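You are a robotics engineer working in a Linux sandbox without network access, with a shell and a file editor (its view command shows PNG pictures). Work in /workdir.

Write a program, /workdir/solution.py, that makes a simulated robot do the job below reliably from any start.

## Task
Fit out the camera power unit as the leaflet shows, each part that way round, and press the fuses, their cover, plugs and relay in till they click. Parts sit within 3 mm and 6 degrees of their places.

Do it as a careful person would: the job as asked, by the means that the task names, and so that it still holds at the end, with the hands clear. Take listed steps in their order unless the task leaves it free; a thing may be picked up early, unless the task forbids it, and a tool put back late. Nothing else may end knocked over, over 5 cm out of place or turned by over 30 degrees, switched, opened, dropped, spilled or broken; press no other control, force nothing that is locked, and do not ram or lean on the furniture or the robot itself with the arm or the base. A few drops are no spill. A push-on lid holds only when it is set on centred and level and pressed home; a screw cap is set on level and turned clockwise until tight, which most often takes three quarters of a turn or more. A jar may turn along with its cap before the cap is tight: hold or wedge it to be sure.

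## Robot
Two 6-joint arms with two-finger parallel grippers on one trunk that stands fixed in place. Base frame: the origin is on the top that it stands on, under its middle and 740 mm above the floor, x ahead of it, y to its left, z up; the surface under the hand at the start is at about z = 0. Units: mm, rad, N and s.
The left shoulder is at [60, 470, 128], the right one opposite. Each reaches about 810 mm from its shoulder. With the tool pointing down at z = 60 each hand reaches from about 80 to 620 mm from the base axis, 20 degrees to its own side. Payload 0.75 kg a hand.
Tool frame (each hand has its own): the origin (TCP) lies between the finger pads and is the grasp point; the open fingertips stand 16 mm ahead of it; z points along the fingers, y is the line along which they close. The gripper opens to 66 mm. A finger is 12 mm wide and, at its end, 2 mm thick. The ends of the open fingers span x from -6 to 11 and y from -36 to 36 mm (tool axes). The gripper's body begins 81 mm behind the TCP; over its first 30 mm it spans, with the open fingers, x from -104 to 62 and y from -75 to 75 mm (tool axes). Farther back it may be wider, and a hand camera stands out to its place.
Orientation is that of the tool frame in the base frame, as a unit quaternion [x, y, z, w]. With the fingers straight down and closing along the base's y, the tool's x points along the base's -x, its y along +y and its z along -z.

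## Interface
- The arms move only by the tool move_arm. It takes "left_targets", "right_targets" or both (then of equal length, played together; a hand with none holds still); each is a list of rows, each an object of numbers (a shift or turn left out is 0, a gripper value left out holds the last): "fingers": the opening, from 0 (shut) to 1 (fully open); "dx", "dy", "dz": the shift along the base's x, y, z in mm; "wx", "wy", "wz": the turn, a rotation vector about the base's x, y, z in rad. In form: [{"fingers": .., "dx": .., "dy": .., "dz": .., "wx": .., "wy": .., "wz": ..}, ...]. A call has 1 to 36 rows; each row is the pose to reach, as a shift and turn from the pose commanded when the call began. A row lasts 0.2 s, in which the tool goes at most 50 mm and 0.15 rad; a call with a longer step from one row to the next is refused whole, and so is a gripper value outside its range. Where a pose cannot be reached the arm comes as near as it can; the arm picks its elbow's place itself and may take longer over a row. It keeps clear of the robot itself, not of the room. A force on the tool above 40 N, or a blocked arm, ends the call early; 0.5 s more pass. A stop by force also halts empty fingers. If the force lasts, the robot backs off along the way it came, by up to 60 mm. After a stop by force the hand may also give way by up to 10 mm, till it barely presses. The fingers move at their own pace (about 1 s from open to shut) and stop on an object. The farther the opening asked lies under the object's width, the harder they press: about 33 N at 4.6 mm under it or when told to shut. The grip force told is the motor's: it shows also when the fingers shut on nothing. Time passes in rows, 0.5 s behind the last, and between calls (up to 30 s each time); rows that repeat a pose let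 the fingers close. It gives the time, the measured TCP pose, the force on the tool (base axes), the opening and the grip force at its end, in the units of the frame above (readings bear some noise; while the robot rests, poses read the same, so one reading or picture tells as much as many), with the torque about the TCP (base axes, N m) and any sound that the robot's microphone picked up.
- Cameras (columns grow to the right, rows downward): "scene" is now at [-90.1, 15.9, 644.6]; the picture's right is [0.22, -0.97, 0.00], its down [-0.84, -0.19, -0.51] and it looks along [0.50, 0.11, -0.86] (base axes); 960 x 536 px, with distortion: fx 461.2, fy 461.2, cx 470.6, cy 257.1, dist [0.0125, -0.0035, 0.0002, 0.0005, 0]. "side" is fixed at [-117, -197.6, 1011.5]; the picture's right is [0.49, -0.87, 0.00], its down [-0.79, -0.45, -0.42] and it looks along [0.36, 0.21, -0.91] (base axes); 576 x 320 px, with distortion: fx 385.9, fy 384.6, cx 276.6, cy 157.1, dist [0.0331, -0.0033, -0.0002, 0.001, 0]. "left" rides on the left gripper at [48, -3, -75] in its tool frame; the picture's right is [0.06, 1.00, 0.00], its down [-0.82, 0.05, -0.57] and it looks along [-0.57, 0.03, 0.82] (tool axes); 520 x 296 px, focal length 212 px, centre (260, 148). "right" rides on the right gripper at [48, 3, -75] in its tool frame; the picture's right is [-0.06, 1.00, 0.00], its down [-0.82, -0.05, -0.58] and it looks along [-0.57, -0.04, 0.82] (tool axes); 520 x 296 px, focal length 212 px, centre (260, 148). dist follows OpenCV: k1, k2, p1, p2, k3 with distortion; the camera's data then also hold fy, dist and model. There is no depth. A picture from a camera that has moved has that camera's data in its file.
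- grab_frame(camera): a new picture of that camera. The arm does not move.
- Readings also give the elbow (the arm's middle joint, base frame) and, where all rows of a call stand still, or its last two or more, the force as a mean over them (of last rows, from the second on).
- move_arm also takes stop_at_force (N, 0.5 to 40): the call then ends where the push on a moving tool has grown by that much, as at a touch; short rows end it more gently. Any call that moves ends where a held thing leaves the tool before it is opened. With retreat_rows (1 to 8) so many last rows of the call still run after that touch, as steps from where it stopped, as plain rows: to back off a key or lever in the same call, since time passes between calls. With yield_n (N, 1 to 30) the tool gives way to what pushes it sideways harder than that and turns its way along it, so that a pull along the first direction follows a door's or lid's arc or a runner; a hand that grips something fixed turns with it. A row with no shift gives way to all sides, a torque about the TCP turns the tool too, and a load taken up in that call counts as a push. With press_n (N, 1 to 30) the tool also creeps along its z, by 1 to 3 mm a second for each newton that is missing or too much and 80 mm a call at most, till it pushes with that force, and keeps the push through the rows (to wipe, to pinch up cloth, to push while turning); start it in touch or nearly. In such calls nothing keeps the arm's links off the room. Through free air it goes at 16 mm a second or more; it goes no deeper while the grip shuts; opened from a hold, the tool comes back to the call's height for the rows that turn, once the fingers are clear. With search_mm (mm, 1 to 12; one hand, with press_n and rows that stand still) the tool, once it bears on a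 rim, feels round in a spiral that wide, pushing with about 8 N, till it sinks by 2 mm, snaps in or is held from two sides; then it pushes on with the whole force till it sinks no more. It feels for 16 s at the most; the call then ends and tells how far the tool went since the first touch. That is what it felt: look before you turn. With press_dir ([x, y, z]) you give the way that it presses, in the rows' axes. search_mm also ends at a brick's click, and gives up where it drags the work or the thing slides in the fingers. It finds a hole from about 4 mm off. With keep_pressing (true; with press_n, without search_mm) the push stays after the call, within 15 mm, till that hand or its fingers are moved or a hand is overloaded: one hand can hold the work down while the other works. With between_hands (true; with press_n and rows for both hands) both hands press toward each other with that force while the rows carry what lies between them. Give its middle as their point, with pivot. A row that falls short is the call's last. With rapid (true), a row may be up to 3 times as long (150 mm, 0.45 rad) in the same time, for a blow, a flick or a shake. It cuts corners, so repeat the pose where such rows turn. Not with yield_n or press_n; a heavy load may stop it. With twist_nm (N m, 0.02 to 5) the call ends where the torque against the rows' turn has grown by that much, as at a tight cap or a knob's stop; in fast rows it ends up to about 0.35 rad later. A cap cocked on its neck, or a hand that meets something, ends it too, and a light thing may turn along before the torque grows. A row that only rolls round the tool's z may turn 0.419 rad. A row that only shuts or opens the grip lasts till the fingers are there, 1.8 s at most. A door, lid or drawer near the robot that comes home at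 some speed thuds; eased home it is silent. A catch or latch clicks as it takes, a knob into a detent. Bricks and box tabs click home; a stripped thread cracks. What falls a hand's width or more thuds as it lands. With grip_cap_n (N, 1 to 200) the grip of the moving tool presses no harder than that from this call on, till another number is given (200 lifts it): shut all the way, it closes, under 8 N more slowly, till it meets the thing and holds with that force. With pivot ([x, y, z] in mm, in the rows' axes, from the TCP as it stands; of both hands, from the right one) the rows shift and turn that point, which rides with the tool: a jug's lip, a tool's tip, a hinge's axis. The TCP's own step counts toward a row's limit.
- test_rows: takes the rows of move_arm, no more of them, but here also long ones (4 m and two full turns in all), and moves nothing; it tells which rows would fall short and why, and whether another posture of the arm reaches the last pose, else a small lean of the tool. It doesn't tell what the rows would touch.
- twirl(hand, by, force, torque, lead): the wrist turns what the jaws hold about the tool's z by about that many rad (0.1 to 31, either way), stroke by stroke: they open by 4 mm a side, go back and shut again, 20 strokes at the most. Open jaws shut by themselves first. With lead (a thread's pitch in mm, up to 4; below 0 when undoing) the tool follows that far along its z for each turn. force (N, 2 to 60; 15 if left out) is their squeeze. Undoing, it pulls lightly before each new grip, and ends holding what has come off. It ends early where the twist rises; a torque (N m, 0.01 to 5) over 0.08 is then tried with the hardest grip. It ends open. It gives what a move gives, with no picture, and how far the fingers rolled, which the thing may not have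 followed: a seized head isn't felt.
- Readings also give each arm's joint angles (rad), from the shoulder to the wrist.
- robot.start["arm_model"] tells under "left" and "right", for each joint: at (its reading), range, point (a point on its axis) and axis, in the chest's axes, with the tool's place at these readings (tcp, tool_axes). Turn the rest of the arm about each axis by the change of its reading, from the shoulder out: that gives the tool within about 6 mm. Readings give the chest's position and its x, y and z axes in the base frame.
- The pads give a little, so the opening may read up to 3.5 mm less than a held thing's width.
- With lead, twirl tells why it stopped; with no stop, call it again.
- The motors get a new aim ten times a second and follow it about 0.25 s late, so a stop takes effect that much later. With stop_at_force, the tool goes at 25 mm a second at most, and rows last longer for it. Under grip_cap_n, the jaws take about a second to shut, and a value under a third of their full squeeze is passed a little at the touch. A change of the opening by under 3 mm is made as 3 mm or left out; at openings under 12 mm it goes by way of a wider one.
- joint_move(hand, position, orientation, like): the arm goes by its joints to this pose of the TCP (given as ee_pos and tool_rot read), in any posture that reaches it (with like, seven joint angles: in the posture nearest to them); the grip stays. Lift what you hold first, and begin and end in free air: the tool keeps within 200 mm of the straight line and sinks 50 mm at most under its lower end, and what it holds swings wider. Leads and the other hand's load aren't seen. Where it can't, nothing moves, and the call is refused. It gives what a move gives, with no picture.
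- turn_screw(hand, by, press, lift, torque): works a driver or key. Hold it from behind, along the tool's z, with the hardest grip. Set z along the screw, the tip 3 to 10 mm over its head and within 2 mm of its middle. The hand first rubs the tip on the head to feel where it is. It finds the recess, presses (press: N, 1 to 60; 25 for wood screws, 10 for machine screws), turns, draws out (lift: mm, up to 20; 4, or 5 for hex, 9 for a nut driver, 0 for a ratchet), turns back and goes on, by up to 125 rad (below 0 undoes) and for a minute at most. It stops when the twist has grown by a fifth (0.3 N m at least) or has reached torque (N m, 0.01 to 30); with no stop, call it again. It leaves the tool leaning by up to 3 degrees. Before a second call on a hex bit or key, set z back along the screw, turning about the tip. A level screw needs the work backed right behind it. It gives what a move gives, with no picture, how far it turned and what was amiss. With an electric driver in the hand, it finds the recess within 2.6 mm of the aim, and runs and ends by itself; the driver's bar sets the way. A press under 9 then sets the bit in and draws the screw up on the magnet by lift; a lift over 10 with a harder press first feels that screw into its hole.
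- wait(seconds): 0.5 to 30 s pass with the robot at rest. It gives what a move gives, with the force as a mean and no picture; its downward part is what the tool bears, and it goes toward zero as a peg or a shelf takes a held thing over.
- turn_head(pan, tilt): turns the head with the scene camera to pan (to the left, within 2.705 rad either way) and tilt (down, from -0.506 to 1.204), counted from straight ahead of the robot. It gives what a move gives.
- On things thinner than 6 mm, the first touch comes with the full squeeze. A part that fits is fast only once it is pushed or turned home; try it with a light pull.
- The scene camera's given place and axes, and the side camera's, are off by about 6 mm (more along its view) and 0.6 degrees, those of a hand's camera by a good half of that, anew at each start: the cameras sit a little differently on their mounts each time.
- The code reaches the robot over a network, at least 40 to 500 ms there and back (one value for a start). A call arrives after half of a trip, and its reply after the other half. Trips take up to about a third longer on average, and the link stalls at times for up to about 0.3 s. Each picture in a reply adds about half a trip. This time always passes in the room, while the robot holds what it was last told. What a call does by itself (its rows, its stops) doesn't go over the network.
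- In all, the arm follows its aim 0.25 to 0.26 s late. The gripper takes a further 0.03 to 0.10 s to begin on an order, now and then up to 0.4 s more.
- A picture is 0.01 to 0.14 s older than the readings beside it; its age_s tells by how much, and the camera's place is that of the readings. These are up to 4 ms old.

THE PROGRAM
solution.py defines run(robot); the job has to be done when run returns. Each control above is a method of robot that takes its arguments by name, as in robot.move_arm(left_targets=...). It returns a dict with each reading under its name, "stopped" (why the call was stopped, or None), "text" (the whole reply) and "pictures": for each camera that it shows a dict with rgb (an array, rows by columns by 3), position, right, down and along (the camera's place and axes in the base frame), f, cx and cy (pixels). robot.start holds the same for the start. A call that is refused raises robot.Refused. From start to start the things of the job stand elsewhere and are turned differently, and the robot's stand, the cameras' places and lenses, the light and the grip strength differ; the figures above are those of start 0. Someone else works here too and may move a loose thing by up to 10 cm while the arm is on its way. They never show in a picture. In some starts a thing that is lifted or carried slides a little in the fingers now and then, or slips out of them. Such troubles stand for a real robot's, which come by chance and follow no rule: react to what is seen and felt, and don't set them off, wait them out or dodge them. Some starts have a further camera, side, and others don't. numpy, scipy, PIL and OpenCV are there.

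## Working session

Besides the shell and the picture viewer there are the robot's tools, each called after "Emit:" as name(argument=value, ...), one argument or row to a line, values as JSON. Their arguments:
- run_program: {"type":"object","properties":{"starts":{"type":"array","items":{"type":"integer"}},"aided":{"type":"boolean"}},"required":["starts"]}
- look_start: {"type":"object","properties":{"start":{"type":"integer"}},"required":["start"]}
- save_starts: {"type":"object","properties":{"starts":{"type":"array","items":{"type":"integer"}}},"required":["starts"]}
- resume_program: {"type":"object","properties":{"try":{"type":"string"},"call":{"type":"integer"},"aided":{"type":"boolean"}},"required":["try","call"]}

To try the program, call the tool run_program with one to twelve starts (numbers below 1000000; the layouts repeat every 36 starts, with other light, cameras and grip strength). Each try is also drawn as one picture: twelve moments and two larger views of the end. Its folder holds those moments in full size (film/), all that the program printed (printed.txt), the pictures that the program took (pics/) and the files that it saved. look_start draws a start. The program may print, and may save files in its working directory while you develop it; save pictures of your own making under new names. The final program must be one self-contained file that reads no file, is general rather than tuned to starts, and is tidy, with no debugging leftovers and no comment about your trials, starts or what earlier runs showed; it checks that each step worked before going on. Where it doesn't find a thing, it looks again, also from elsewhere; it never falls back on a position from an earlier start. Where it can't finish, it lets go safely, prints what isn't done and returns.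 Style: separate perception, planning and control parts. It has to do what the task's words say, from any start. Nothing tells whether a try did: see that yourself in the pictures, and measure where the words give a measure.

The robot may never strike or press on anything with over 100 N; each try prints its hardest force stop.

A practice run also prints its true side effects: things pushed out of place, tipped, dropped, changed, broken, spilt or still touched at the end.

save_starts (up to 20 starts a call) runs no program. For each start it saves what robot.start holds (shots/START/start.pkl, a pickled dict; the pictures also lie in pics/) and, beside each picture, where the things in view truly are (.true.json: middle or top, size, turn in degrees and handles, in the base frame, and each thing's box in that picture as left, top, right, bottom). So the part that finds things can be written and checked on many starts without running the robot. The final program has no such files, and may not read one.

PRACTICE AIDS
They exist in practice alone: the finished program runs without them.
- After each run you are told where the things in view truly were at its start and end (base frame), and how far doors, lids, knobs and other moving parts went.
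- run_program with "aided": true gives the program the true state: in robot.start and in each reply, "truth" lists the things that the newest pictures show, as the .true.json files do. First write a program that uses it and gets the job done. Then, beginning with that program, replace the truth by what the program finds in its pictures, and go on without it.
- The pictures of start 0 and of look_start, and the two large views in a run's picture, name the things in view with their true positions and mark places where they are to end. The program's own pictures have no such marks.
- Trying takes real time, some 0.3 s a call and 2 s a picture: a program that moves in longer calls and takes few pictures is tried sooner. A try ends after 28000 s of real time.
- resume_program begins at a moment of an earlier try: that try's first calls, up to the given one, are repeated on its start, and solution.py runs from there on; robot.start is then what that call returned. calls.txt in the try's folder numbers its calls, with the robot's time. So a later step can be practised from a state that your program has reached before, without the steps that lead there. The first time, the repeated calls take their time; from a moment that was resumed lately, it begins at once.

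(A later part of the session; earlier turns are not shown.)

```bash
cd /workdir && cat src/60_control.py src/70_job.py; cat dev/devtools.py dev/truthworld.py dev/e10.py build.py
```

```text
# ======================================================================================
# Control
# ======================================================================================

STIFFNESS = np.array([147.0, 240.0, 290.0, 72.0, 105.0, 9.0])


class Friction:
    """Each joint trails its command: it rests `sag` past it, less `play` in the way that it last moved."""

    DRIFT = np.array([0.0015, 0.006, 0.004, 0.003, 0.003, 0.002])
    NOISE = np.array([0.001, 0.0015, 0.0018, 0.003, 0.0025, 0.003])

    def __init__(self):
        self.state = np.c_[np.zeros(6), [0.003, 0.018, 0.008, 0.004, 0.005, 0.004]]
        self.doubt = np.array([np.diag([size, size / 2]) ** 2 for size in self.DRIFT])

    @property
    def play(self):
        return self.state[:, 1]

    def sag(self, q):
        usual = np.array([0, -0.005, 0.006, 0, 0.001, 0]) + [0, 0.0032, 0, 0.022, 0.005, 0] * Kinematics.weight_torques(q)
        return usual + self.state[:, 0]

    def command(self, q, ways):
        return q - self.sag(q) + ways * self.play

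    def forget(self, amount):
        self.doubt += np.array([np.diag([size, size / 5]) ** 2 for size in self.DRIFT * min(amount + 0.25, 1.5)])

    def learn(self, q, command, ways):
        misses = np.clip(command - self.command(q, ways), -0.03, 0.03)
        for joint in np.flatnonzero(ways):
            slope = np.array([1.0, -ways[joint]])
            gain = self.doubt[joint] @ slope / (slope @ self.doubt[joint] @ slope + self.NOISE[joint] ** 2)
            self.state[joint] -= gain * misses[joint]
            self.doubt[joint] -= np.outer(gain, slope @ self.doubt[joint])
        self.state[:, 1] = np.clip(self.play, 0.001, 0.03)


class Arm:
    """Moves one arm by its true pose, with the joints' friction made up for."""

    def __init__(self, robot, side):
        self.robot, self.side = robot, side
        self.kinematics, self.friction = Kinematics(side), Friction()
        self.note(robot.start)
        self.aim, self.heard = self.read_pose, ""

    def note(self, reply):
        trace_text(reply)  #dev
        self.reply = reply
        self.read_pose = make_pose(reply[f"{self.side}_ee_pos"], Rotation.from_quat(reply[f"{self.side}_tool_rot"]).as_matrix())
        self.q = self.kinematics.read_joints(self.read_pose)
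        self.gap = reply[f"{self.side}_finger_gap"]
        self.force = np.array(reply[f"{self.side}_wrist_force"])

    @property
    def pose(self):
        return self.kinematics.true_pose(self.q)

    def look(self):
        """A picture from the hand, placed where the camera truly is."""
        picture = Picture.develop(self.robot.grab_frame(camera=self.side)["pictures"][self.side])
        self.q = self.kinematics.read_joints(picture.pose @ inverse(self.kinematics.read_mount))
        picture.pose = self.pose @ self.kinematics.mount
        picture.hidden = finger_mask(picture, self.kinematics.mount, self.gap)
        return picture

    def settle(self):
        """Gives the arm an absolute aim in free air, so that the aim is known again."""
        self.aim = self.kinematics.read_pose(self.friction.command(self.q, 0))
        self.note(self.robot.joint_move(hand=self.side, position=self.aim[:3, 3].tolist(),
                                        orientation=Rotation.from_matrix(self.aim[:3, :3]).as_quat().tolist()))

    def send(self, poses, gap=None, **options):
        """Plays aims as rows; False where the arm was stopped or fell short."""
        aims = [self.aim]
        for pose in poses:
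            start, step = aims[-1], step_between(aims[-1], pose)
            parts = int(max(np.linalg.norm(step[:3]) / 48, np.linalg.norm(step[3:]) / 0.145)) + 1
            aims += [moved(start, step * (part + 1) / parts) for part in range(parts)]
        aims = aims[1:]
        while aims:
            rows = []
            while aims and len(rows) < 36 and np.linalg.norm((step := step_between(self.aim, aims[0]))[3:]) < 2.8:
                last = aims.pop(0)
                rows.append(dict(zip(("dx", "dy", "dz", "wx", "wy", "wz"), step.round(5).tolist())))
                if gap is not None:
                    rows[-1]["fingers"] = float(np.clip(gap / FULL_GAP, 0, 1))
            self.note(self.robot.move_arm(**{f"{self.side}_targets": rows}, **options))
            self.aim, self.heard = last, self.reply["text"]
            if self.reply["stopped"] or "out of reach" in self.heard:
                trace("STOP", self.side, self.reply["stopped"])  #dev
                self.aim = self.read_pose
                return False
        return True

    def follow(self, path, gap=None, free=True):
        """Goes through the joint readings, a row each; a move through free air tells more about the friction."""
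        anchor, ways, commands = self.q.copy(), np.zeros(6), []
        for q in path:
            moving = abs(q - anchor) > 0.001
            ways[moving], anchor[moving] = np.sign(q - anchor)[moving], q[moving]
            commands.append(self.friction.command(q, ways))
        self.friction.forget(abs(path[-1] - self.q).max())
        done = self.send([self.kinematics.read_pose(command) for command in commands + commands[-1:]], gap)
        if done and free:
            self.friction.learn(self.q, commands[-1], ways)
        return done

    def move(self, goal, speed=12.0, **options):
        """A short straight move; speed is per row."""
        path = straight_path(self.kinematics, self.pose, goal, speed)
        return path is not None and self.follow(path, **options)

    def pushing(self, q, force, point):
        """The aim with which the arm, standing at q, puts a force on what a point of its tool touches."""
        lever = self.kinematics.read_pose(q)[:3, :3] @ point
        torques = self.kinematics.jacobian(q).T @ np.r_[force, np.cross(lever, force)] / 1000
        return self.kinematics.read_pose(self.friction.command(q, np.clip(torques / 0.5, -1, 1)) + torques / STIFFNESS)

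    def set_gap(self, gap, **options):
        return self.send([self.aim], gap, **options)


# ======================================================================================
# The job
# ======================================================================================

class Trouble(Exception):
    """A step that did not work out."""


class Cell:
    """The two arms and what is known of the table."""

    def __init__(self, robot):
        self.robot = robot
        self.arms = {side: Arm(robot, side) for side in ("left", "right")}
        self.parts = parts_in_order()
        self.chassis = Thing(CHASSIS)
        self.things = fixtures() + [self.chassis] + self.parts
        self.planners = {side: Planner(arm.kinematics, self.things) for side, arm in self.arms.items()}
        self.calibrated, self.parked = set(), set()

    def travel(self, side, pose, gap=None, part=None, grip=None, speed=34.0):
        arm = self.arms[side]
        other = "right" if side == "left" else "left"
        if other not in self.parked:
            self.park(other)
        self.parked.discard(side)
        self._go(arm, pose, gap, part, grip, speed)

    def _go(self, arm, pose, gap=None, part=None, grip=None, speed=34.0):
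        balls = hand_balls(max(arm.gap, gap or 0))
        if part is not None:
            balls = np.vstack([balls, load_balls(part.shape, grip)])
        margin = 12.0 if arm.side in self.calibrated else 28.0
        path = self.planners[arm.side].route(arm.q, pose, balls, margin, speed, [part])
        if path is None:
            raise Trouble("no free way for the arm")
        if not arm.follow(path, gap):
            raise Trouble("the arm was stopped on its way")

    def park(self, side):
        self._go(self.arms[side], shift(300, 470 if side == "left" else -470, 250) @ DOWN, FULL_GAP)
        self.parked.add(side)

    def calibrate(self, side):
        arm, planner = self.arms[side], self.planners[side]
        targets = apply(self.chassis.pose, [[-40, 60, 15], [-40, -60, 15], [30, 0, 15]])
        views = [view for target in targets for distance in (165, 230) for view in planner.views(target, distance, (-25, 0, 25, 45), 24)
                 if view.blocked > -4]
        shots = []
        for view in spread_views(views, arm.q, 10):
            self.travel(side, view.pose, FULL_GAP)
            picture = arm.look()
            shots.append((arm.q, picture))
        found = calibrate(arm.kinematics, shots, arm.gap, self.chassis.pose)
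        for q, picture in shots: keep("cal " + side, picture, [("chassis", found)], q=q)  #dev
        if found is None:
            raise Trouble("the hand's camera does not find the chassis")
        trace("calibrated", side, step_between(self.chassis.pose, found), arm.kinematics.errors[:10] * 1e3)  #dev
        if side == "left":
            self.chassis.pose = found
        self.calibrated.add(side)

    def locate(self, side, part):
        arm, planner = self.arms[side], self.planners[side]
        if side not in self.calibrated:
            self.calibrate(side)
        pictures, earlier = [], []
        for distance in (150, 140) if part.kind.small else (215, 200):
            centre = apply(part.pose, part.shape.centre)
            views = planner.views(centre, distance, skip=[part]) + planner.views(centre, distance + 35, skip=[part])
            view = best_view(views, arm.q, earlier)
            self.travel(side, view.pose, FULL_GAP)
            pictures.append(arm.look())
            earlier.append(view.toward)
        options = recognise(pictures, part.kind, centre, 22)
        score, fit = options[0]
        trace("located", part.kind.name, side, [round(s, 2) for s, _ in options], fit.share, fit.count, apply(fit.pose, part.shape.centre), fit.pose[2, :3], "was", centre)  #dev
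        for picture in pictures: keep("look " + part.kind.name, picture, [(part.kind.name, fit.pose)])  #dev
        part.pose, part.doubt = fit.pose, 0.0
        return pictures

    def pick(self, part, move):
        arm, grip = self.arms[move.side], move.grip
        trace("pick", part.kind.name, move.side, "cost", move.cost, "gap", move.gap, "depth", grip.depth, (part.pose @ grip.pose)[:3, 2])  #dev
        self.travel(move.side, shift(z=grip.depth + 14) @ part.pose @ grip.pose, move.gap)
        picture = arm.look()
        fit = fit_edges([picture], part.shape, part.pose, belief([2, 2, 0.7], [0.01, 0.01, 0.02]), (5, 4, 3, 2, 2))
        trace("  above", fit.share, fit.count, step_between(part.pose, fit.pose) * [1, 1, 1, 57, 57, 57], likeness(picture, part.shape, fit.pose))  #dev
        keep("above " + part.kind.name, picture, [(part.kind.name, fit.pose)])  #dev
        part.pose = fit.pose
        goal = part.pose @ grip.pose
        for height in (grip.depth + 3, 2.5, 0):
            arm.move(shift(z=height) @ goal, 6, free=height > 0)
        trace("  down", step_between(goal, arm.pose) * [1, 1, 1, 57, 57, 57], arm.force)  #dev
        picture = arm.look()
        keep("down " + part.kind.name, picture, [(part.kind.name, part.pose)])  #dev
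        held = inverse(part.pose) @ arm.pose
        arm.set_gap(0)
        trace("  shut", arm.gap, arm.reply[move.side + "_finger_force"], step_between(goal, arm.pose) * [1, 1, 1, 57, 57, 57])  #dev
        held = held @ shift(y=(inverse(held) @ grip.pose)[1, 3])
        held[:3, :3] = (grip.pose @ turn(1, step_between(np.eye(4), inverse(grip.pose) @ held)[4]))[:3, :3]
        arm.move(shift(z=22) @ goal, 6)
        return self.regard(arm, part, held, arm.look())

    def regard(self, arm, part, held, picture):
        fit = fit_held(picture, arm.pose, part.shape, held)
        now = inverse(fit.pose) @ arm.pose
        trace("  held", arm.gap, fit.share, fit.count, step_between(inverse(held), inverse(now)) * [1, 1, 1, 57, 57, 57])  #dev
        keep("held " + part.kind.name, picture, [(part.kind.name, fit.pose)], tool=arm.pose, gap=arm.gap)  #dev
        part.pose = fit.pose
        return now

    def put(self, part, move, held):
        arm = self.arms[move.side]
        goal = move.place @ held
        self.travel(move.side, shift(z=10) @ goal, None, part, held, 24)
        for height in (3, -0.5):
            arm.move(shift(z=height) @ goal, 5, free=height > 0)
        arm.set_gap(move.grip.width + 12)
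        arm.move(shift(z=move.grip.depth + 15) @ goal, 8)
        part.pose = move.place

    def sight_chassis(self, picture):
        hidden = [part for part in self.parts if part.pose is not None]
        fit = fit_edges([picture.without(hidden)], CHASSIS, self.chassis.pose, belief(4, 0.01), (6, 4, 3, 2, 2))
        trace("  chassis", fit.share, fit.count, step_between(self.chassis.pose, fit.pose) * [1, 1, 1, 57, 57, 57])  #dev
        return fit.pose

    def insert(self, part, move, held):
        arm, kind = self.arms["left"], part.kind
        way, _ = best_seat(self.planners["left"], part, self.chassis.pose, move.grip)
        seat = seats_of(part, np.eye(4))[way]
        self.travel("left", shift(z=kind.rim + (8 if kind.small else 16)) @ self.chassis.pose @ seat @ held, None, part, held, 24)

        def where():
            nonlocal held
            picture = arm.look()
            held = self.regard(arm, part, held, picture)
            target = self.sight_chassis(picture) @ seat
            trace("  off seat", step_between(target, arm.pose @ inverse(held)) * [1, 1, 1, 57, 57, 57], arm.force)  #dev
            return target

        target = where()
        for height in (kind.rim + 4, kind.rim + 1.5):
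            arm.move(shift(z=height) @ target @ held, 4)
        target = where()
        for height in np.arange(kind.rim - 2, kind.entry - 3.1, -2.5):
            arm.move(shift(z=height) @ target @ held, 3, free=False)
            trace("  step", height, step_between(target, arm.pose @ inverse(held)) * [1, 1, 1, 57, 57, 57], arm.force)  #dev
        target = where()
        if step_between(target, arm.pose @ inverse(held))[2] > kind.entry + 1.5:
            arm.send([arm.aim] * 2, press_n=8, search_mm=3, press_dir=[0, 0, -1])
            target = where()
            arm.aim = arm.read_pose
        arm.set_gap(min(FULL_GAP, move.grip.width + 9))
        arm.move(shift(z=move.grip.depth + 18) @ arm.pose, 6, free=False)
        arm.settle()
        self.inspect(arm, part, seat)
        part.seated = True
        if kind.click_force:
            self.press(part, seat)

    def inspect(self, arm, part, seat):
        picture = arm.look()
        target = self.sight_chassis(picture) @ seat
        fit = fit_edges([picture], part.shape, part.pose, belief([1, 1, 4], 0.03), (4, 3, 2, 2), cluttered=True)
        trace("  inspect", fit.share, fit.count, step_between(target, fit.pose) * [1, 1, 1, 57, 57, 57])  #dev
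        keep("inspect " + part.kind.name, picture, [(part.kind.name, fit.pose), ("chassis", target @ inverse(seat))])  #dev
        part.pose = fit.pose
        return target

    def press(self, part, seat):
        arm, planner = self.arms["left"], self.planners["left"]
        top = shift(z=part.shape.size[2])
        lengthwise = turn(2, np.pi / 2) if part.kind.small else np.eye(4)
        tools = [top @ lengthwise @ turn(2, yaw) @ DOWN @ shift(*-TIP) for yaw in (0, np.pi)]
        tool = min(tools, key=lambda tool: strain(planner.posture(self.chassis.pose @ seat @ tool))
                   + 0.2 * abs(planner.kinematics.true_joints(self.chassis.pose @ seat @ tool) - arm.q).max())
        self.travel("left", shift(z=20) @ self.chassis.pose @ seat @ tool, FULL_GAP)
        target = self.inspect(arm, part, seat)
        arm.set_gap(0)
        above = step_between(target, part.pose)[2]
        for height in (above + 6, above + 2, above - 0.5):
            arm.move(shift(z=height) @ target @ tool, 4, free=height > above)
        before = arm.pose
        arm.send([arm.aim] * 5, press_n=part.kind.click_force, press_dir=[0, 0, -1])
        trace("  pressed", step_between(before, arm.pose) * [1, 1, 1, 57, 57, 57], arm.force, arm.reply["clock"])  #dev
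        picture = arm.look()
        seen = self.sight_chassis(picture) @ seat
        trace("  tip off", step_between(seen @ tool, arm.pose) * [1, 1, 1, 57, 57, 57])  #dev
        keep("pressed " + part.kind.name, picture, [("chassis", seen @ inverse(seat))])  #dev
        arm.aim = arm.read_pose
        arm.move(shift(z=20) @ target @ tool, 6, free=False)
        arm.settle()
        arm.set_gap(FULL_GAP)
        self.inspect(arm, part, seat)

    def plan(self, part):
        move = fitting_move(self.planners["left"], part, part.pose, self.chassis.pose)
        if move is None or move.cost > 3:
            move = staging_move(self.planners, part, self.chassis.pose) or move
        if move is None:
            raise Trouble("no way to take it")
        return move

    def fit(self, part):
        for _ in range(4):
            self.locate(self.plan(part).side, part)
            move = self.plan(part)
            held = self.pick(part, move)
            if move.place is None:
                return self.insert(part, move, held)
            self.put(part, move, held)

import pickle,time,os
np.set_printoptions(precision=2,suppress=True,linewidth=200)
_T0=time.time(); _N=[0]
def trace(*a):
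    with open('trace.txt','a') as f: print('%4d %4d'%(time.time()-_T0,time.process_time()),*[round(float(x),2) if isinstance(x,(float,np.floating)) else x for x in a],file=f)
def keep(name,picture=None,items=(),**more):
    _N[0]+=1; os.makedirs('keep',exist_ok=True); d=dict(more)
    if picture is not None: d.update(colours=picture.colours.astype('f2'),focal=picture.focal,centre=picture.centre,pose=picture.pose,hidden=np.packbits(picture.hidden),items=list(items))
    pickle.dump(d,open('keep/%03d_%s.pkl'%(_N[0],name.replace(' ','_')),'wb')); return _N[0]
def trace_text(reply):
    odd=[l for l in reply.get('text','').splitlines() if not l.startswith(('clock','left_','right_','chest','head pan','stops so far','hardest press','left joints allow','right joints allow'))]
    if odd: trace('TEXT',' | '.join(odd)[:500])

class Counted:
    """dev: counts the robot's calls"""
    def __init__(s,robot): s._r=robot; s.n=0; s.start=robot.start; s.Refused=robot.Refused
    def __getattr__(s,name):
        f=getattr(s._r,name)
        def g(*a,**k):
            s.n+=1; return f(*a,**k)
        return g
def _arm_state(a): return dict(errors=a.kinematics.errors,mount=a.kinematics.mount,fs=a.friction.state.copy(),fd=a.friction.doubt.copy(),aim=a.aim,q=a.q,gap=a.gap)
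def checkpoint(name,c,**more):
    n=getattr(c.robot,'n',-1); os.makedirs('keep',exist_ok=True)
    d=dict(arms={h:_arm_state(a) for h,a in c.arms.items()},cal=set(c.calibrated),parked=set(c.parked),chassis=c.chassis.pose,
           parts=[(p.pose,p.doubt,p.seated,p.done) for p in c.parts],
           others=[([(l,h,(60,60,60)) for l,h in zip(t.shape.low,t.shape.high)] if t.shape is not STAND else 'stand',t.pose,t.doubt) for t in c.things if t is not c.chassis and t not in c.parts],**more)
    pickle.dump(d,open('keep/state_%d.pkl'%n,'wb')); trace('CHECKPOINT',n,name)
def restore(robot,path):
    d=pickle.load(open(path,'rb')); c=Cell(Counted(robot)); c.chassis.pose=d['chassis']; c.calibrated,c.parked=d['cal'],d['parked']
    for h,s in d['arms'].items():
        a=c.arms[h]; a.kinematics.errors,a.kinematics.mount,a.friction.state,a.friction.doubt,a.aim=s['errors'],s['mount'],s['fs'],s['fd'],s['aim']
    for p,s in zip(c.parts,d['parts']): p.pose,p.doubt,p.seated,p.done=s
    others=[Thing(STAND if b=='stand' else Shape(b),T,u) for b,T,u in d['others']]
    c.stand=next((t for t in others if t.shape is STAND),None)
    c.things[:]=others+[c.chassis]+c.parts
    return c,d
def truth_world(T,parts):
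    """dev only: things from the truth list"""
    names={'supply':'supply module','battery':'backup battery','plug':'output plug','relay':'blue relay'}
    things=fixtures(); left=list(T); out={}
    for t in T:
        c=t['centre']; y=t['yaw']*DEG
        if t['name']=='power unit chassis': out['chassis']=Thing(CHASSIS,shift(c[0],c[1])@turn(2,y+np.pi/2)); things.append(out['chassis'])
        if t['name']=='fuse stand': out['stand']=Thing(STAND,shift(c[0],c[1])@turn(2,y+np.pi/2),0.5); things.append(out['stand'])
        if t['name']=='leaflet': things.append(Thing(LEAFLET,shift(c[0],c[1])@turn(2,y+np.pi/2)@shift(-96)@LEAFLET_LEAN,3)); out['leaflet']=things[-1]
        if t['name']=='sensor board': things.append(Thing(KIT_BOARD,shift(c[0]+42,c[1]-44),3))
    if 'leaflet' not in out: things.append(Thing(LEAFLET,shift(490,120)@LEAFLET_LEAN,3))
    things.append(Thing(Shape(box(300,50,1500,100,0,900,WHITE)),shift(0,out['chassis'].pose[1,3]+485)))
    for p in parts:
        t=next((t for t in left if t['name']==names.get(p.kind.name,p.kind.name)),None)
        if t is None: continue
        left.remove(t); c=t['centre']
        R=turn(2,t['yaw']*DEG)@(turn(1,t['tilt']*DEG) if p.kind.small else np.eye(4))
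        p.pose=shift(*c)@R@shift(*-p.shape.centre); p.doubt=1
    return things+parts,out

def aided_start(robot):
    c=Cell(robot); tmp=[Thing(LEAFLET,shift(480,120)@LEAFLET_LEAN,3)]; c.things+=tmp
    for a in c.arms.values(): a.settle()
    c.park('left'); c.park('right'); robot.turn_head(pan=0.1,tilt=0.98)
    r=robot.grab_frame(camera='scene'); T=list(r['truth']); T+=[t for t in robot.start['truth'] if not any(u['name']==t['name'] and np.linalg.norm(np.subtract(u['centre'],t['centre']))<3 for u in T)]
    things,o=truth_world(T,c.parts); c.chassis=o['chassis']; c.things[:]=things
    return c
def truth_world(T,parts):
    """dev only: things from the truth list"""
    names={'supply':'supply module','battery':'backup battery','plug':'output plug','relay':'blue relay'}
    things=fixtures(); left=list(T); out={}
    for t in T:
        c=t['centre']; y=t['yaw']*DEG
        if t['name']=='power unit chassis': out['chassis']=Thing(CHASSIS,shift(c[0],c[1])@turn(2,y+np.pi/2)); things.append(out['chassis'])
        if t['name']=='fuse stand': out['stand']=Thing(STAND,shift(c[0],c[1])@turn(2,y+np.pi/2),0.5); things.append(out['stand'])
        if t['name']=='leaflet': things.append(Thing(LEAFLET,shift(c[0],c[1])@turn(2,y+np.pi/2)@shift(-96)@LEAFLET_LEAN,3)); out['leaflet']=things[-1]
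        if t['name']=='sensor board': things.append(Thing(KIT_BOARD,shift(c[0]+42,c[1]-44),3))
    if 'leaflet' not in out: things.append(Thing(LEAFLET,shift(490,120)@LEAFLET_LEAN,3))
    things.append(Thing(Shape(box(300,50,1500,100,0,900,WHITE)),shift(0,out['chassis'].pose[1,3]+485)))
    for p in parts:
        t=next((t for t in left if t['name']==names.get(p.kind.name,p.kind.name)),None)
        if t is None: continue
        left.remove(t); c=t['centre']
        R=turn(2,t['yaw']*DEG)@(turn(1,t['tilt']*DEG) if p.kind.small else np.eye(4))
        p.pose=shift(*c)@R@shift(*-p.shape.centre); p.doubt=1
    return things+parts,out

def aided_start(robot):
    c=Cell(robot); tmp=[Thing(LEAFLET,shift(480,120)@LEAFLET_LEAN,3)]; c.things+=tmp
    for a in c.arms.values(): a.settle()
    c.park('left'); c.park('right'); robot.turn_head(pan=0.1,tilt=0.98)
    r=robot.grab_frame(camera='scene'); T=list(r['truth']); T+=[t for t in robot.start['truth'] if not any(u['name']==t['name'] and np.linalg.norm(np.subtract(u['centre'],t['centre']))<3 for u in T)]
    things,o=truth_world(T,c.parts); c.chassis=o['chassis']; c.things[:]=things
    return c

def run(robot):
    c=aided_start(Counted(robot)); c.calibrate('left'); a=c.arms['left']; k=a.kinematics; log=[]; rng=np.random.default_rng(0)
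    for R in (turn(2,np.pi/2)@turn(1,35*DEG)@DOWN, DOWN, turn(2,0.3)@turn(1,-30*DEG)@DOWN):
        goal=shift(330,330,0)@R@shift(*-TIP); low=apply(goal,TIP_CORNERS)[:,2].min(); goal=shift(z=-low)@goal
        point=TIP_CORNERS[apply(goal,TIP_CORNERS)[:,2].argmin()] if R is not DOWN else TIP
        c.travel('left',shift(z=20)@goal,0); a.move(shift(z=3)@goal,5); a.move(shift(z=-1)@goal,3,free=False)
        q=a.q.copy(); p0=a.pose
        for F in [(0,0,-5),(0,0,-12),(0,0,-20),(4,0,-20),(0,4,-20),(-4,0,-20),(0,-4,-20),(0,0,-26),(0,0,-10),(0,0,-3)]:
            aim=a.pushing(q,np.array(F,float),point); a.send([moved(a.aim,step_between(a.aim,aim)*s) for s in (.33,.66,1,1,1,1,1)])
            log.append((a.q,k.read_joints(a.aim),a.force,a.reply['left_ft_torque'],a.friction.sag(a.q),F))
            trace(F,a.force,step_between(p0,a.pose)*[1,1,1,57,57,57])
        a.move(shift(z=25)@goal,6,free=False)
    pickle.dump(log,open('log.pkl','wb'))
    part=c.parts[3]; c.locate('left',part); move=c.plan(part); trace(move.place)
    held=c.pick(part,move)
    way,_=best_seat(c.planners['left'],part,c.chassis.pose,move.grip); seat=seats_of(part,np.eye(4))[way]
    c.travel('left',shift(z=18)@c.chassis.pose@seat@held,None,part,held,24)
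    checkpoint('fuse hover',c,held=held,seat=seat,grip=move.grip.pose)
import sys,glob,re
"""build.py [final | experiment-file]"""
mode=sys.argv[1] if len(sys.argv)>1 else 'dev'
text=''.join(open(f).read() for f in sorted(glob.glob('/workdir/src/[1-8]*.py')))
if mode=='final':
    text=''.join(l for l in text.splitlines(True) if not l.rstrip().endswith('#dev'))
else:
    text+=open('/workdir/dev/devtools.py').read()
    if mode!='dev': text+=open(mode).read()
open('/workdir/solution.py','w').write(text.rstrip()+'\n'); compile(text,'solution.py','exec'); print(len(text.splitlines()),'lines')
```

```bash
cd /workdir && cat dev/lib.py dev/kv.py dev/tr.sh dev/t2.py dev/t3.py dev/crops.py truthlib.py 2>/dev/null; ls; ls dev view | head -80
```

```text
import glob,pickle,sys,os,time,json
sys.path.insert(0,'/workdir/dev'); sys.path.insert(0,'/workdir')
from mont import mont
VERBOSE=[True]
def trace(*a):
    if VERBOSE[0]: print(*a)
def keep(*a,**k): pass
for _f in sorted(glob.glob('/workdir/src/[1-8]*.py')): exec(compile(open(_f).read(),_f,'exec'))
np.set_printoptions(precision=2,suppress=True,linewidth=200)
def rgb(p): return np.clip(p.colours@np.linalg.inv(OPPONENT).T,0,255).astype('u1')[:,:,::-1]
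def draw(p,items,s=2,mask=False,im=None):
    im=cv2.resize(rgb(p) if im is None else im,None,fx=s,fy=s,interpolation=cv2.INTER_CUBIC)
    if mask:
        c=cv2.findContours(cv2.resize(p.hidden.astype('u1'),None,fx=s,fy=s),cv2.RETR_LIST,cv2.CHAIN_APPROX_SIMPLE)[0]; cv2.drawContours(im,c,-1,(0,255,255),1)
    for sh,T in items:
        e=expected_edges(p,sh,T); uv=p.project(apply(T,e.points))[0]
        for a,b in zip(uv-e.tangents*.6,uv+e.tangents*.6): cv2.line(im,tuple(np.int32(((a+.5)*s-.5)*16)),tuple(np.int32(((b+.5)*s-.5)*16)),(255,0,255),1,cv2.LINE_AA,4)
    return im
def trace_text(r): pass
def shapes():
    d={p.kind.name:p.shape for p in parts_in_order()}; d.update(chassis=CHASSIS,stand=STAND); return d
def load(f):
    d=pickle.load(open(f,'rb')); c=d['colours'].astype('f4')
    d['p']=Picture(c,d['focal'],d['centre'],d['pose'],np.unpackbits(d['hidden'])[:c.shape[0]*c.shape[1]].reshape(c.shape[:2])>0); return d
def zoomed(p,point,span,items=(),half=150,gain=1.0):
    px,depth=p.project(point); z=2*half/(span*p.focal/depth)
    v=Picture(p.colours,p.focal,p.centre,p.pose).crop(px,half,z); v.colours=v.colours*gain; a=rgb(v).copy()
    for sh,T in items:
        e=expected_edges(p,sh,T)
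        for u in v.project(apply(T,e.points))[0]: cv2.circle(a,tuple(np.int32(np.clip(u,-99,999)*16)),14,(255,0,255),-1,cv2.LINE_AA,4)
    return a[::-1,::-1].copy()
def rectify(p,T,xr,yr,h,s=6,axes=(0,1,2),step=10):
    X,Y=np.meshgrid(np.arange(xr[0],xr[1],1/s),np.arange(yr[1],yr[0],-1/s)); P=np.zeros(X.shape+(3,)); P[...,axes[0]]=X; P[...,axes[1]]=Y; P[...,axes[2]]=h
    a=rgb(Picture(p.sample(p.project(apply(T,P))[0]),1,0,None)).copy()
    if step:
        for x in range(int(np.ceil(xr[0]/step))*step,int(xr[1]),step): cv2.line(a,(int((x-xr[0])*s),0),(int((x-xr[0])*s),8),(255,0,255),1); cv2.putText(a,str(x),(int((x-xr[0])*s)-8,a.shape[0]-3),0,.35,(255,0,255))
        for y in range(int(np.ceil(yr[0]/step))*step,int(yr[1]),step): cv2.line(a,(0,int((yr[1]-y)*s)),(8,int((yr[1]-y)*s)),(255,0,255),1); cv2.putText(a,str(y),(10,int((yr[1]-y)*s)+4),0,.35,(255,0,255))
    return a
"""kv.py run-dir span(0=whole) cols overlay numbers..."""
from lib import *
S=shapes(); run=sys.argv[1]; span=float(sys.argv[2]); ims=[]; lab=[]
for n in sys.argv[5:]:
    for f in sorted(glob.glob(f'{run}/keep/{int(n):03d}_*' if n.isdigit() else f'{run}/keep/*{n}*')):
        d=load(f); it=[(S[k],T) for k,T in d['items'] if T is not None]; ov=it if sys.argv[4]=='1' else []
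        if span: ims.append(zoomed(d['p'],apply(it[0][1],it[0][0].centre),span,ov,120))
        else: ims.append(draw(d['p'],ov,1.5 if int(sys.argv[3])<3 else 1)[::-1,::-1].copy())
        lab.append(os.path.basename(f)[:-4])
mont(ims,int(sys.argv[3]),1,False,labels=lab)
#!/bin/bash
grep -v "  view" $1/trace.txt | sed 's/np.float64//g; s/  */ /g; s/\[ /[/g; s/ \]/]/g' | cut -c1-${2:-220}
from lib import *
exec(open('dev/truthworld.py').read())
from truthlib import things as TT
for s in map(int,sys.argv[1:]):
    parts=parts_in_order(); things,o=truth_world(TT(s),parts); ch=o['chassis'].pose
    P={h:Planner(Kinematics(h),things) for h in('left','right')}; out=[]; t0=time.time()
    for p in parts:
        txt=''
        for hop in range(3):
            m=fitting_move(P['left'],p,p.pose,ch)
            if m is not None and m.cost<(3 if hop==0 else 99): txt+='F%.1f'%m.cost; break
            m2=staging_move(P,p,ch)
            if m2 is None: txt+='FAIL' if m is None else 'F%.1f'%m.cost; break
            txt+='%s%.1f(%d,%d)'%(m2.side[0],m2.cost,*m2.place[:2,3]); p.pose=m2.place
        out.append(p.kind.name[:3]+':'+txt); p.pose=ch@p.seat; p.doubt=0
    print(s,'%.0fs'%(time.time()-t0),' '.join(out))
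from lib import *
S=shapes(); O=pickle.load(open('dev/crops.pkl','rb'))
nm={'output plug':'plug','blue relay':'relay'}
out=[]
for o in O:
    n=nm.get(o['name'],o['name'])
    if n not in S or S[n].size.max()>50: continue
    c=o['p']; p=Picture(c[0].astype('f4'),*c[1:]); sh=S[n]
    # four quarter turns about the vertical, body kept in place
    best=[]
    for k in range(4):
        b=(sh.low[0]+sh.high[0])/2; T=o['T']@shift(*b)@turn(0,k*np.pi/2)@shift(*-b)
        T=max(match_looks(p,sh,[T],5),key=lambda m:m[0])[1]
        f=fit_edges([p],sh,T,belief(6,.1),(4,3,2,2)); best.append((likeness(p,sh,f.pose),f.pose,f.share))
    out.append(dict(n=n,o=o,best=best))
    b=max(best,key=lambda b:b[0]); out[-1]['d']=(heading(b[1][:3,2])/DEG-o['yaw'])%360
for k in('fuse','plug','relay'): print(k,sorted(int(o['d']) for o in out if k in o['n']))
pickle.dump(out,open('dev/t3.pkl','wb'))
from lib import *
import re
SH={'supply module':supply_shape(),'backup battery':battery_shape(),'fuse cover':cover_shape(),'output plug':plug_shape(),'blue relay':relay_shape()}
for c in FUSE_COLOURS: SH[c+' fuse']=fuse_shape(FUSE_COLOURS[c])
from truthlib import things
def rest(sh,lying):
    R=turn(1,np.pi/2) if lying else np.eye(4)
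    P=R@shift(*-sh.centre); return shift(0,0,-apply(P,sh.corners)[:,2].min())@P
out=[]
for f in sorted(glob.glob('runs/006_start*/*.pkl')):
    d=pickle.load(open(f,'rb'))
    if not isinstance(d,dict) or 'pic' not in d: continue
    s=int(re.search(r'start(\d+)',f).group(1)); p=Picture.develop(d['pic'])
    side=min(('left','right'),key=lambda h:np.linalg.norm(np.array(d['read'][h+'_ee_pos'])-p.pose[:3,3]))
    p.hidden=finger_mask(p,Kinematics(side).read_mount,66)
    for t in things(s):
        if t['name'] not in SH or t['tilt'] not in (0,90): continue
        sh=SH[t['name']]; c=np.array(t['centre']); dist=np.linalg.norm(c-p.pose[:3,3])
        if dist>(230 if max(t['size'])>50 else 165) or not p.shows(c[None],25)[0]: continue
        poses=[shift(c[0],c[1],t['foot_top_z'][0])@turn(2,y*DEG)@rest(sh,t['tilt']==90) for y in range(0,360,10)]
        t0=time.time(); m=match_looks(p,sh,poses,28); dt=time.time()-t0
        sc,T=m[0]
        if p.shows(apply(T,sh.corners)).mean()<.85: continue
        out.append(dict(f=f,name=t['name'],score=sc,T=T,dist=dist,p=p,yaw=t['yaw'],second=max(s2 for s2,T2 in m if np.linalg.norm(step_between(T,T2)[3:])>.8)))
print(len(out),dt)
for n in SH: print(n,[(round(o['score'],2),round(o['second'],2)) for o in out if o['name']==n][:14])
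pickle.dump([{**o,'p':(o['p'].colours.astype('f2'),o['p'].focal,o['p'].centre,o['p'].pose,o['p'].hidden)} for o in out],open('dev/crops.pkl','wb'))
import json,glob
def things(s):
    out=[]
    for f in sorted(glob.glob(f'/workdir/shots/{s}/pics/*.true.json')):
        for t in json.load(open(f))['things']:
            if not any(u['name']==t['name'] and u['centre']==t['centre'] for u in out): out.append(t)
    return out
build.py
dev
layouts.txt
pics
runs
shots
solution.py
src
start0
truthlib.py
view
dev:
an1.py
an2.py
an3.py
an4.pkl
an4.py
an4b.pkl
an5.py
ba1.pkl
ba1.py
ba2.pkl
ba2.py
crops.pkl
crops.py
crops2.py
devtools.py
e10.py
e5.py
e6.py
e7.py
e8.py
e9.py
ex1.py
ex2.py
ex3.py
ex4.py
ex_base.py
ex_view.py
fing.py
kin0.py
kv.py
lib.py
mont.py
rect.py
t1.pkl
t1.py
t2.py
t3.pkl
t3.py
tr.sh
track0.py
truthworld.py

view:
a.png
b.png
b1.png
b2.png
b3.png
b4.png
m0.png
m12.png
m18.png
m24.png
m30.png
m6.png
scatter.png
```

```bash
cd /workdir && ls runs | tail -5; dev/tr.sh runs/014_start0 | tail -50
```

```text
011_start13
012_start1
012_start13
013_start0
014_start0
 38 6 calibration 42 [0.4 1. 0.7 0.4 0.5 1.1 0.6 0.8 0.9 0.7]
 38 6 calibrated left [0.62 -3.37 0. 0. 0. -0.01] [-8.59 3.13 0.71 42.33 -6.59 3.82 -0.17 -1.2 -4.42 -2.1]
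 45 6 (0, 0, -5) [5.8 3.7 15.1] [-0.13 0.1 -0.2 -0.49 -0.11 0.21]
 46 6 (0, 0, -12) [3.9 2.8 24.6] [-0.18 0.03 -0.21 -0.16 -0.33 0.54]
 47 6 (0, 0, -20) [2.5 4.8 33.8] [-0.23 -0.09 -0.32 0.2 -0.47 0.59]
 48 6 (4, 0, -20) [-8.5 -4.2 34.6] [-0.32 -0.04 -0.32 0.13 -0.7 0.67]
 49 6 (0, 4, -20) [0.5 -13.2 31.1] [-0.42 -0.15 -0.22 0.1 -0.42 1.]
 49 6 (-4, 0, -20) [8.2 6.1 25.7] [-0.33 -0.05 -0.12 0.2 -0.47 1.1]
 51 6 (0, -4, -20) [-3.8 13. 30.4] [-0.24 -0.08 -0.22 0.27 -0.5 0.77]
 51 6 (0, 0, -26) [-0.2 -0.5 39.5] [-0.36 -0.17 -0.22 0.36 -0.83 0.54]
 52 6 (0, 0, -10) [-2.6 -0.8 16.4] [-0.25 -0.08 -0.12 0.35 -0.57 0.79]
 53 6 (0, 0, -3) [2.4 -3. 5.9] [-0.43 0.03 -0.02 0.2 -0.63 0.64]
 58 6 (0, 0, -5) [-0.3 -0.5 9.6] [-0.1 -0.01 0. -0. 0.11 -0.]
 59 6 (0, 0, -12) [7.5 -5.6 18.9] [-0.07 0.03 -0.08 -0.22 -0.23 0.01]
 60 6 (0, 0, -20) [1.1 -1.1 21.5] [-0.17 0.03 -0.08 -0.22 -0.23 0.01]
 61 6 (4, 0, -20) [-5.2 -4.3 33.5] [-0.15 0.04 -0.17 -0.34 -0.24 0.01]
 62 6 (0, 4, -20) [5.7 -12.1 20.4] [-0.21 0.03 -0.05 -0.56 -0.24 0.36]
 63 6 (-4, 0, -20) [12.6 1.2 16.9] [-0.2 -0.05 -0. -0.1 -0.46 0.01]
 64 6 (0, -4, -20) [6. 9.4 30.5] [-0.29 -0.22 -0.16 0.35 -0.67 -0.57]
 65 6 (0, 0, -26) [11.1 -7.1 32.2] [-0.25 -0.05 -0.17 -0.34 -0.36 -0.56]
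 66 6 (0, 0, -10) [5.3 -3.6 11.2] [-0.28 -0.05 0.01 -0.22 -0.46 0.01]
 67 6 (0, 0, -3) [-2.3 0.9 5.9] [-0.19 0.03 0.01 -0.11 -0.23 0.01]
 72 6 (0, 0, -5) [-2.5 -1.7 10.4] [0.02 -0.06 0. 0.18 -0.06 -0.67]
 73 6 (0, 0, -12) [0.9 -2.5 13.9] [0.14 -0.01 -0.06 0.03 0.14 -0.7]
 73 6 (0, 0, -20) [5.5 0.2 21.] [0.04 0.11 -0.07 -0.12 0. -0.51]
 74 6 (4, 0, -20) [-1.4 -6.6 27.8] [0.06 0.1 -0.16 -0.47 -0.08 0.]
 75 6 (0, 4, -20) [2.8 -16. 17.3] [0.07 0.08 -0.04 -0.41 0.06 -0.34]
 76 6 (-4, 0, -20) [16.3 0.7 21.1] [0.06 0.18 -0.05 -0.3 0.08 -0.31]
 77 6 (0, -4, -20) [8.8 7. 27.7] [0.05 0.14 -0.17 -0.01 -0.09 -0.84]
 78 6 (0, 0, -26) [7.7 -4.1 23.5] [0.09 0.12 -0.14 -0.2 -0.02 -1.11]
 79 6 (0, 0, -10) [-2.1 5.8 15.4] [0.06 0.1 0.04 -0.25 -0.02 -0.43]
 80 6 (0, 0, -3) [-4.8 6.1 8.7] [0.04 0.1 0.02 -0.16 -0.03 -0.27]
 88 8 located pink fuse left [(0.62), (0.62), (0.59), (0.59), (0.12)] 0.89 39 [163.95 -51.95 3.05] [-1. 0. 0.02] was [158. -50. 3.]
 90 10 [[-0. -0. -1. 189.5]
 [0. -1. 0. 100.]
 [-1. 0. 0. 2.55]
 [0. 0. 0. 1.]]
 90 10 pick pink fuse left cost 0.45 gap 33.0 depth 4.7 [-0.02 -0.01 -1.]
 94 10 above 0.8 20 [0.27 -0.02 -0.25 0. -0.17 -0.23] 0.53
 95 10 down [0.41 -0.28 0.27 0.01 -0.08 -0.24] [0.1 2.5 -4.3]
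 96 10 shut 17.9 33.4 [0.42 -0.98 0.38 -0.09 -0.09 0.11]
 98 10 held 17.9 0.22 7 [-0.93 0.04 1.73 0.01 1.56 -0.04]
```

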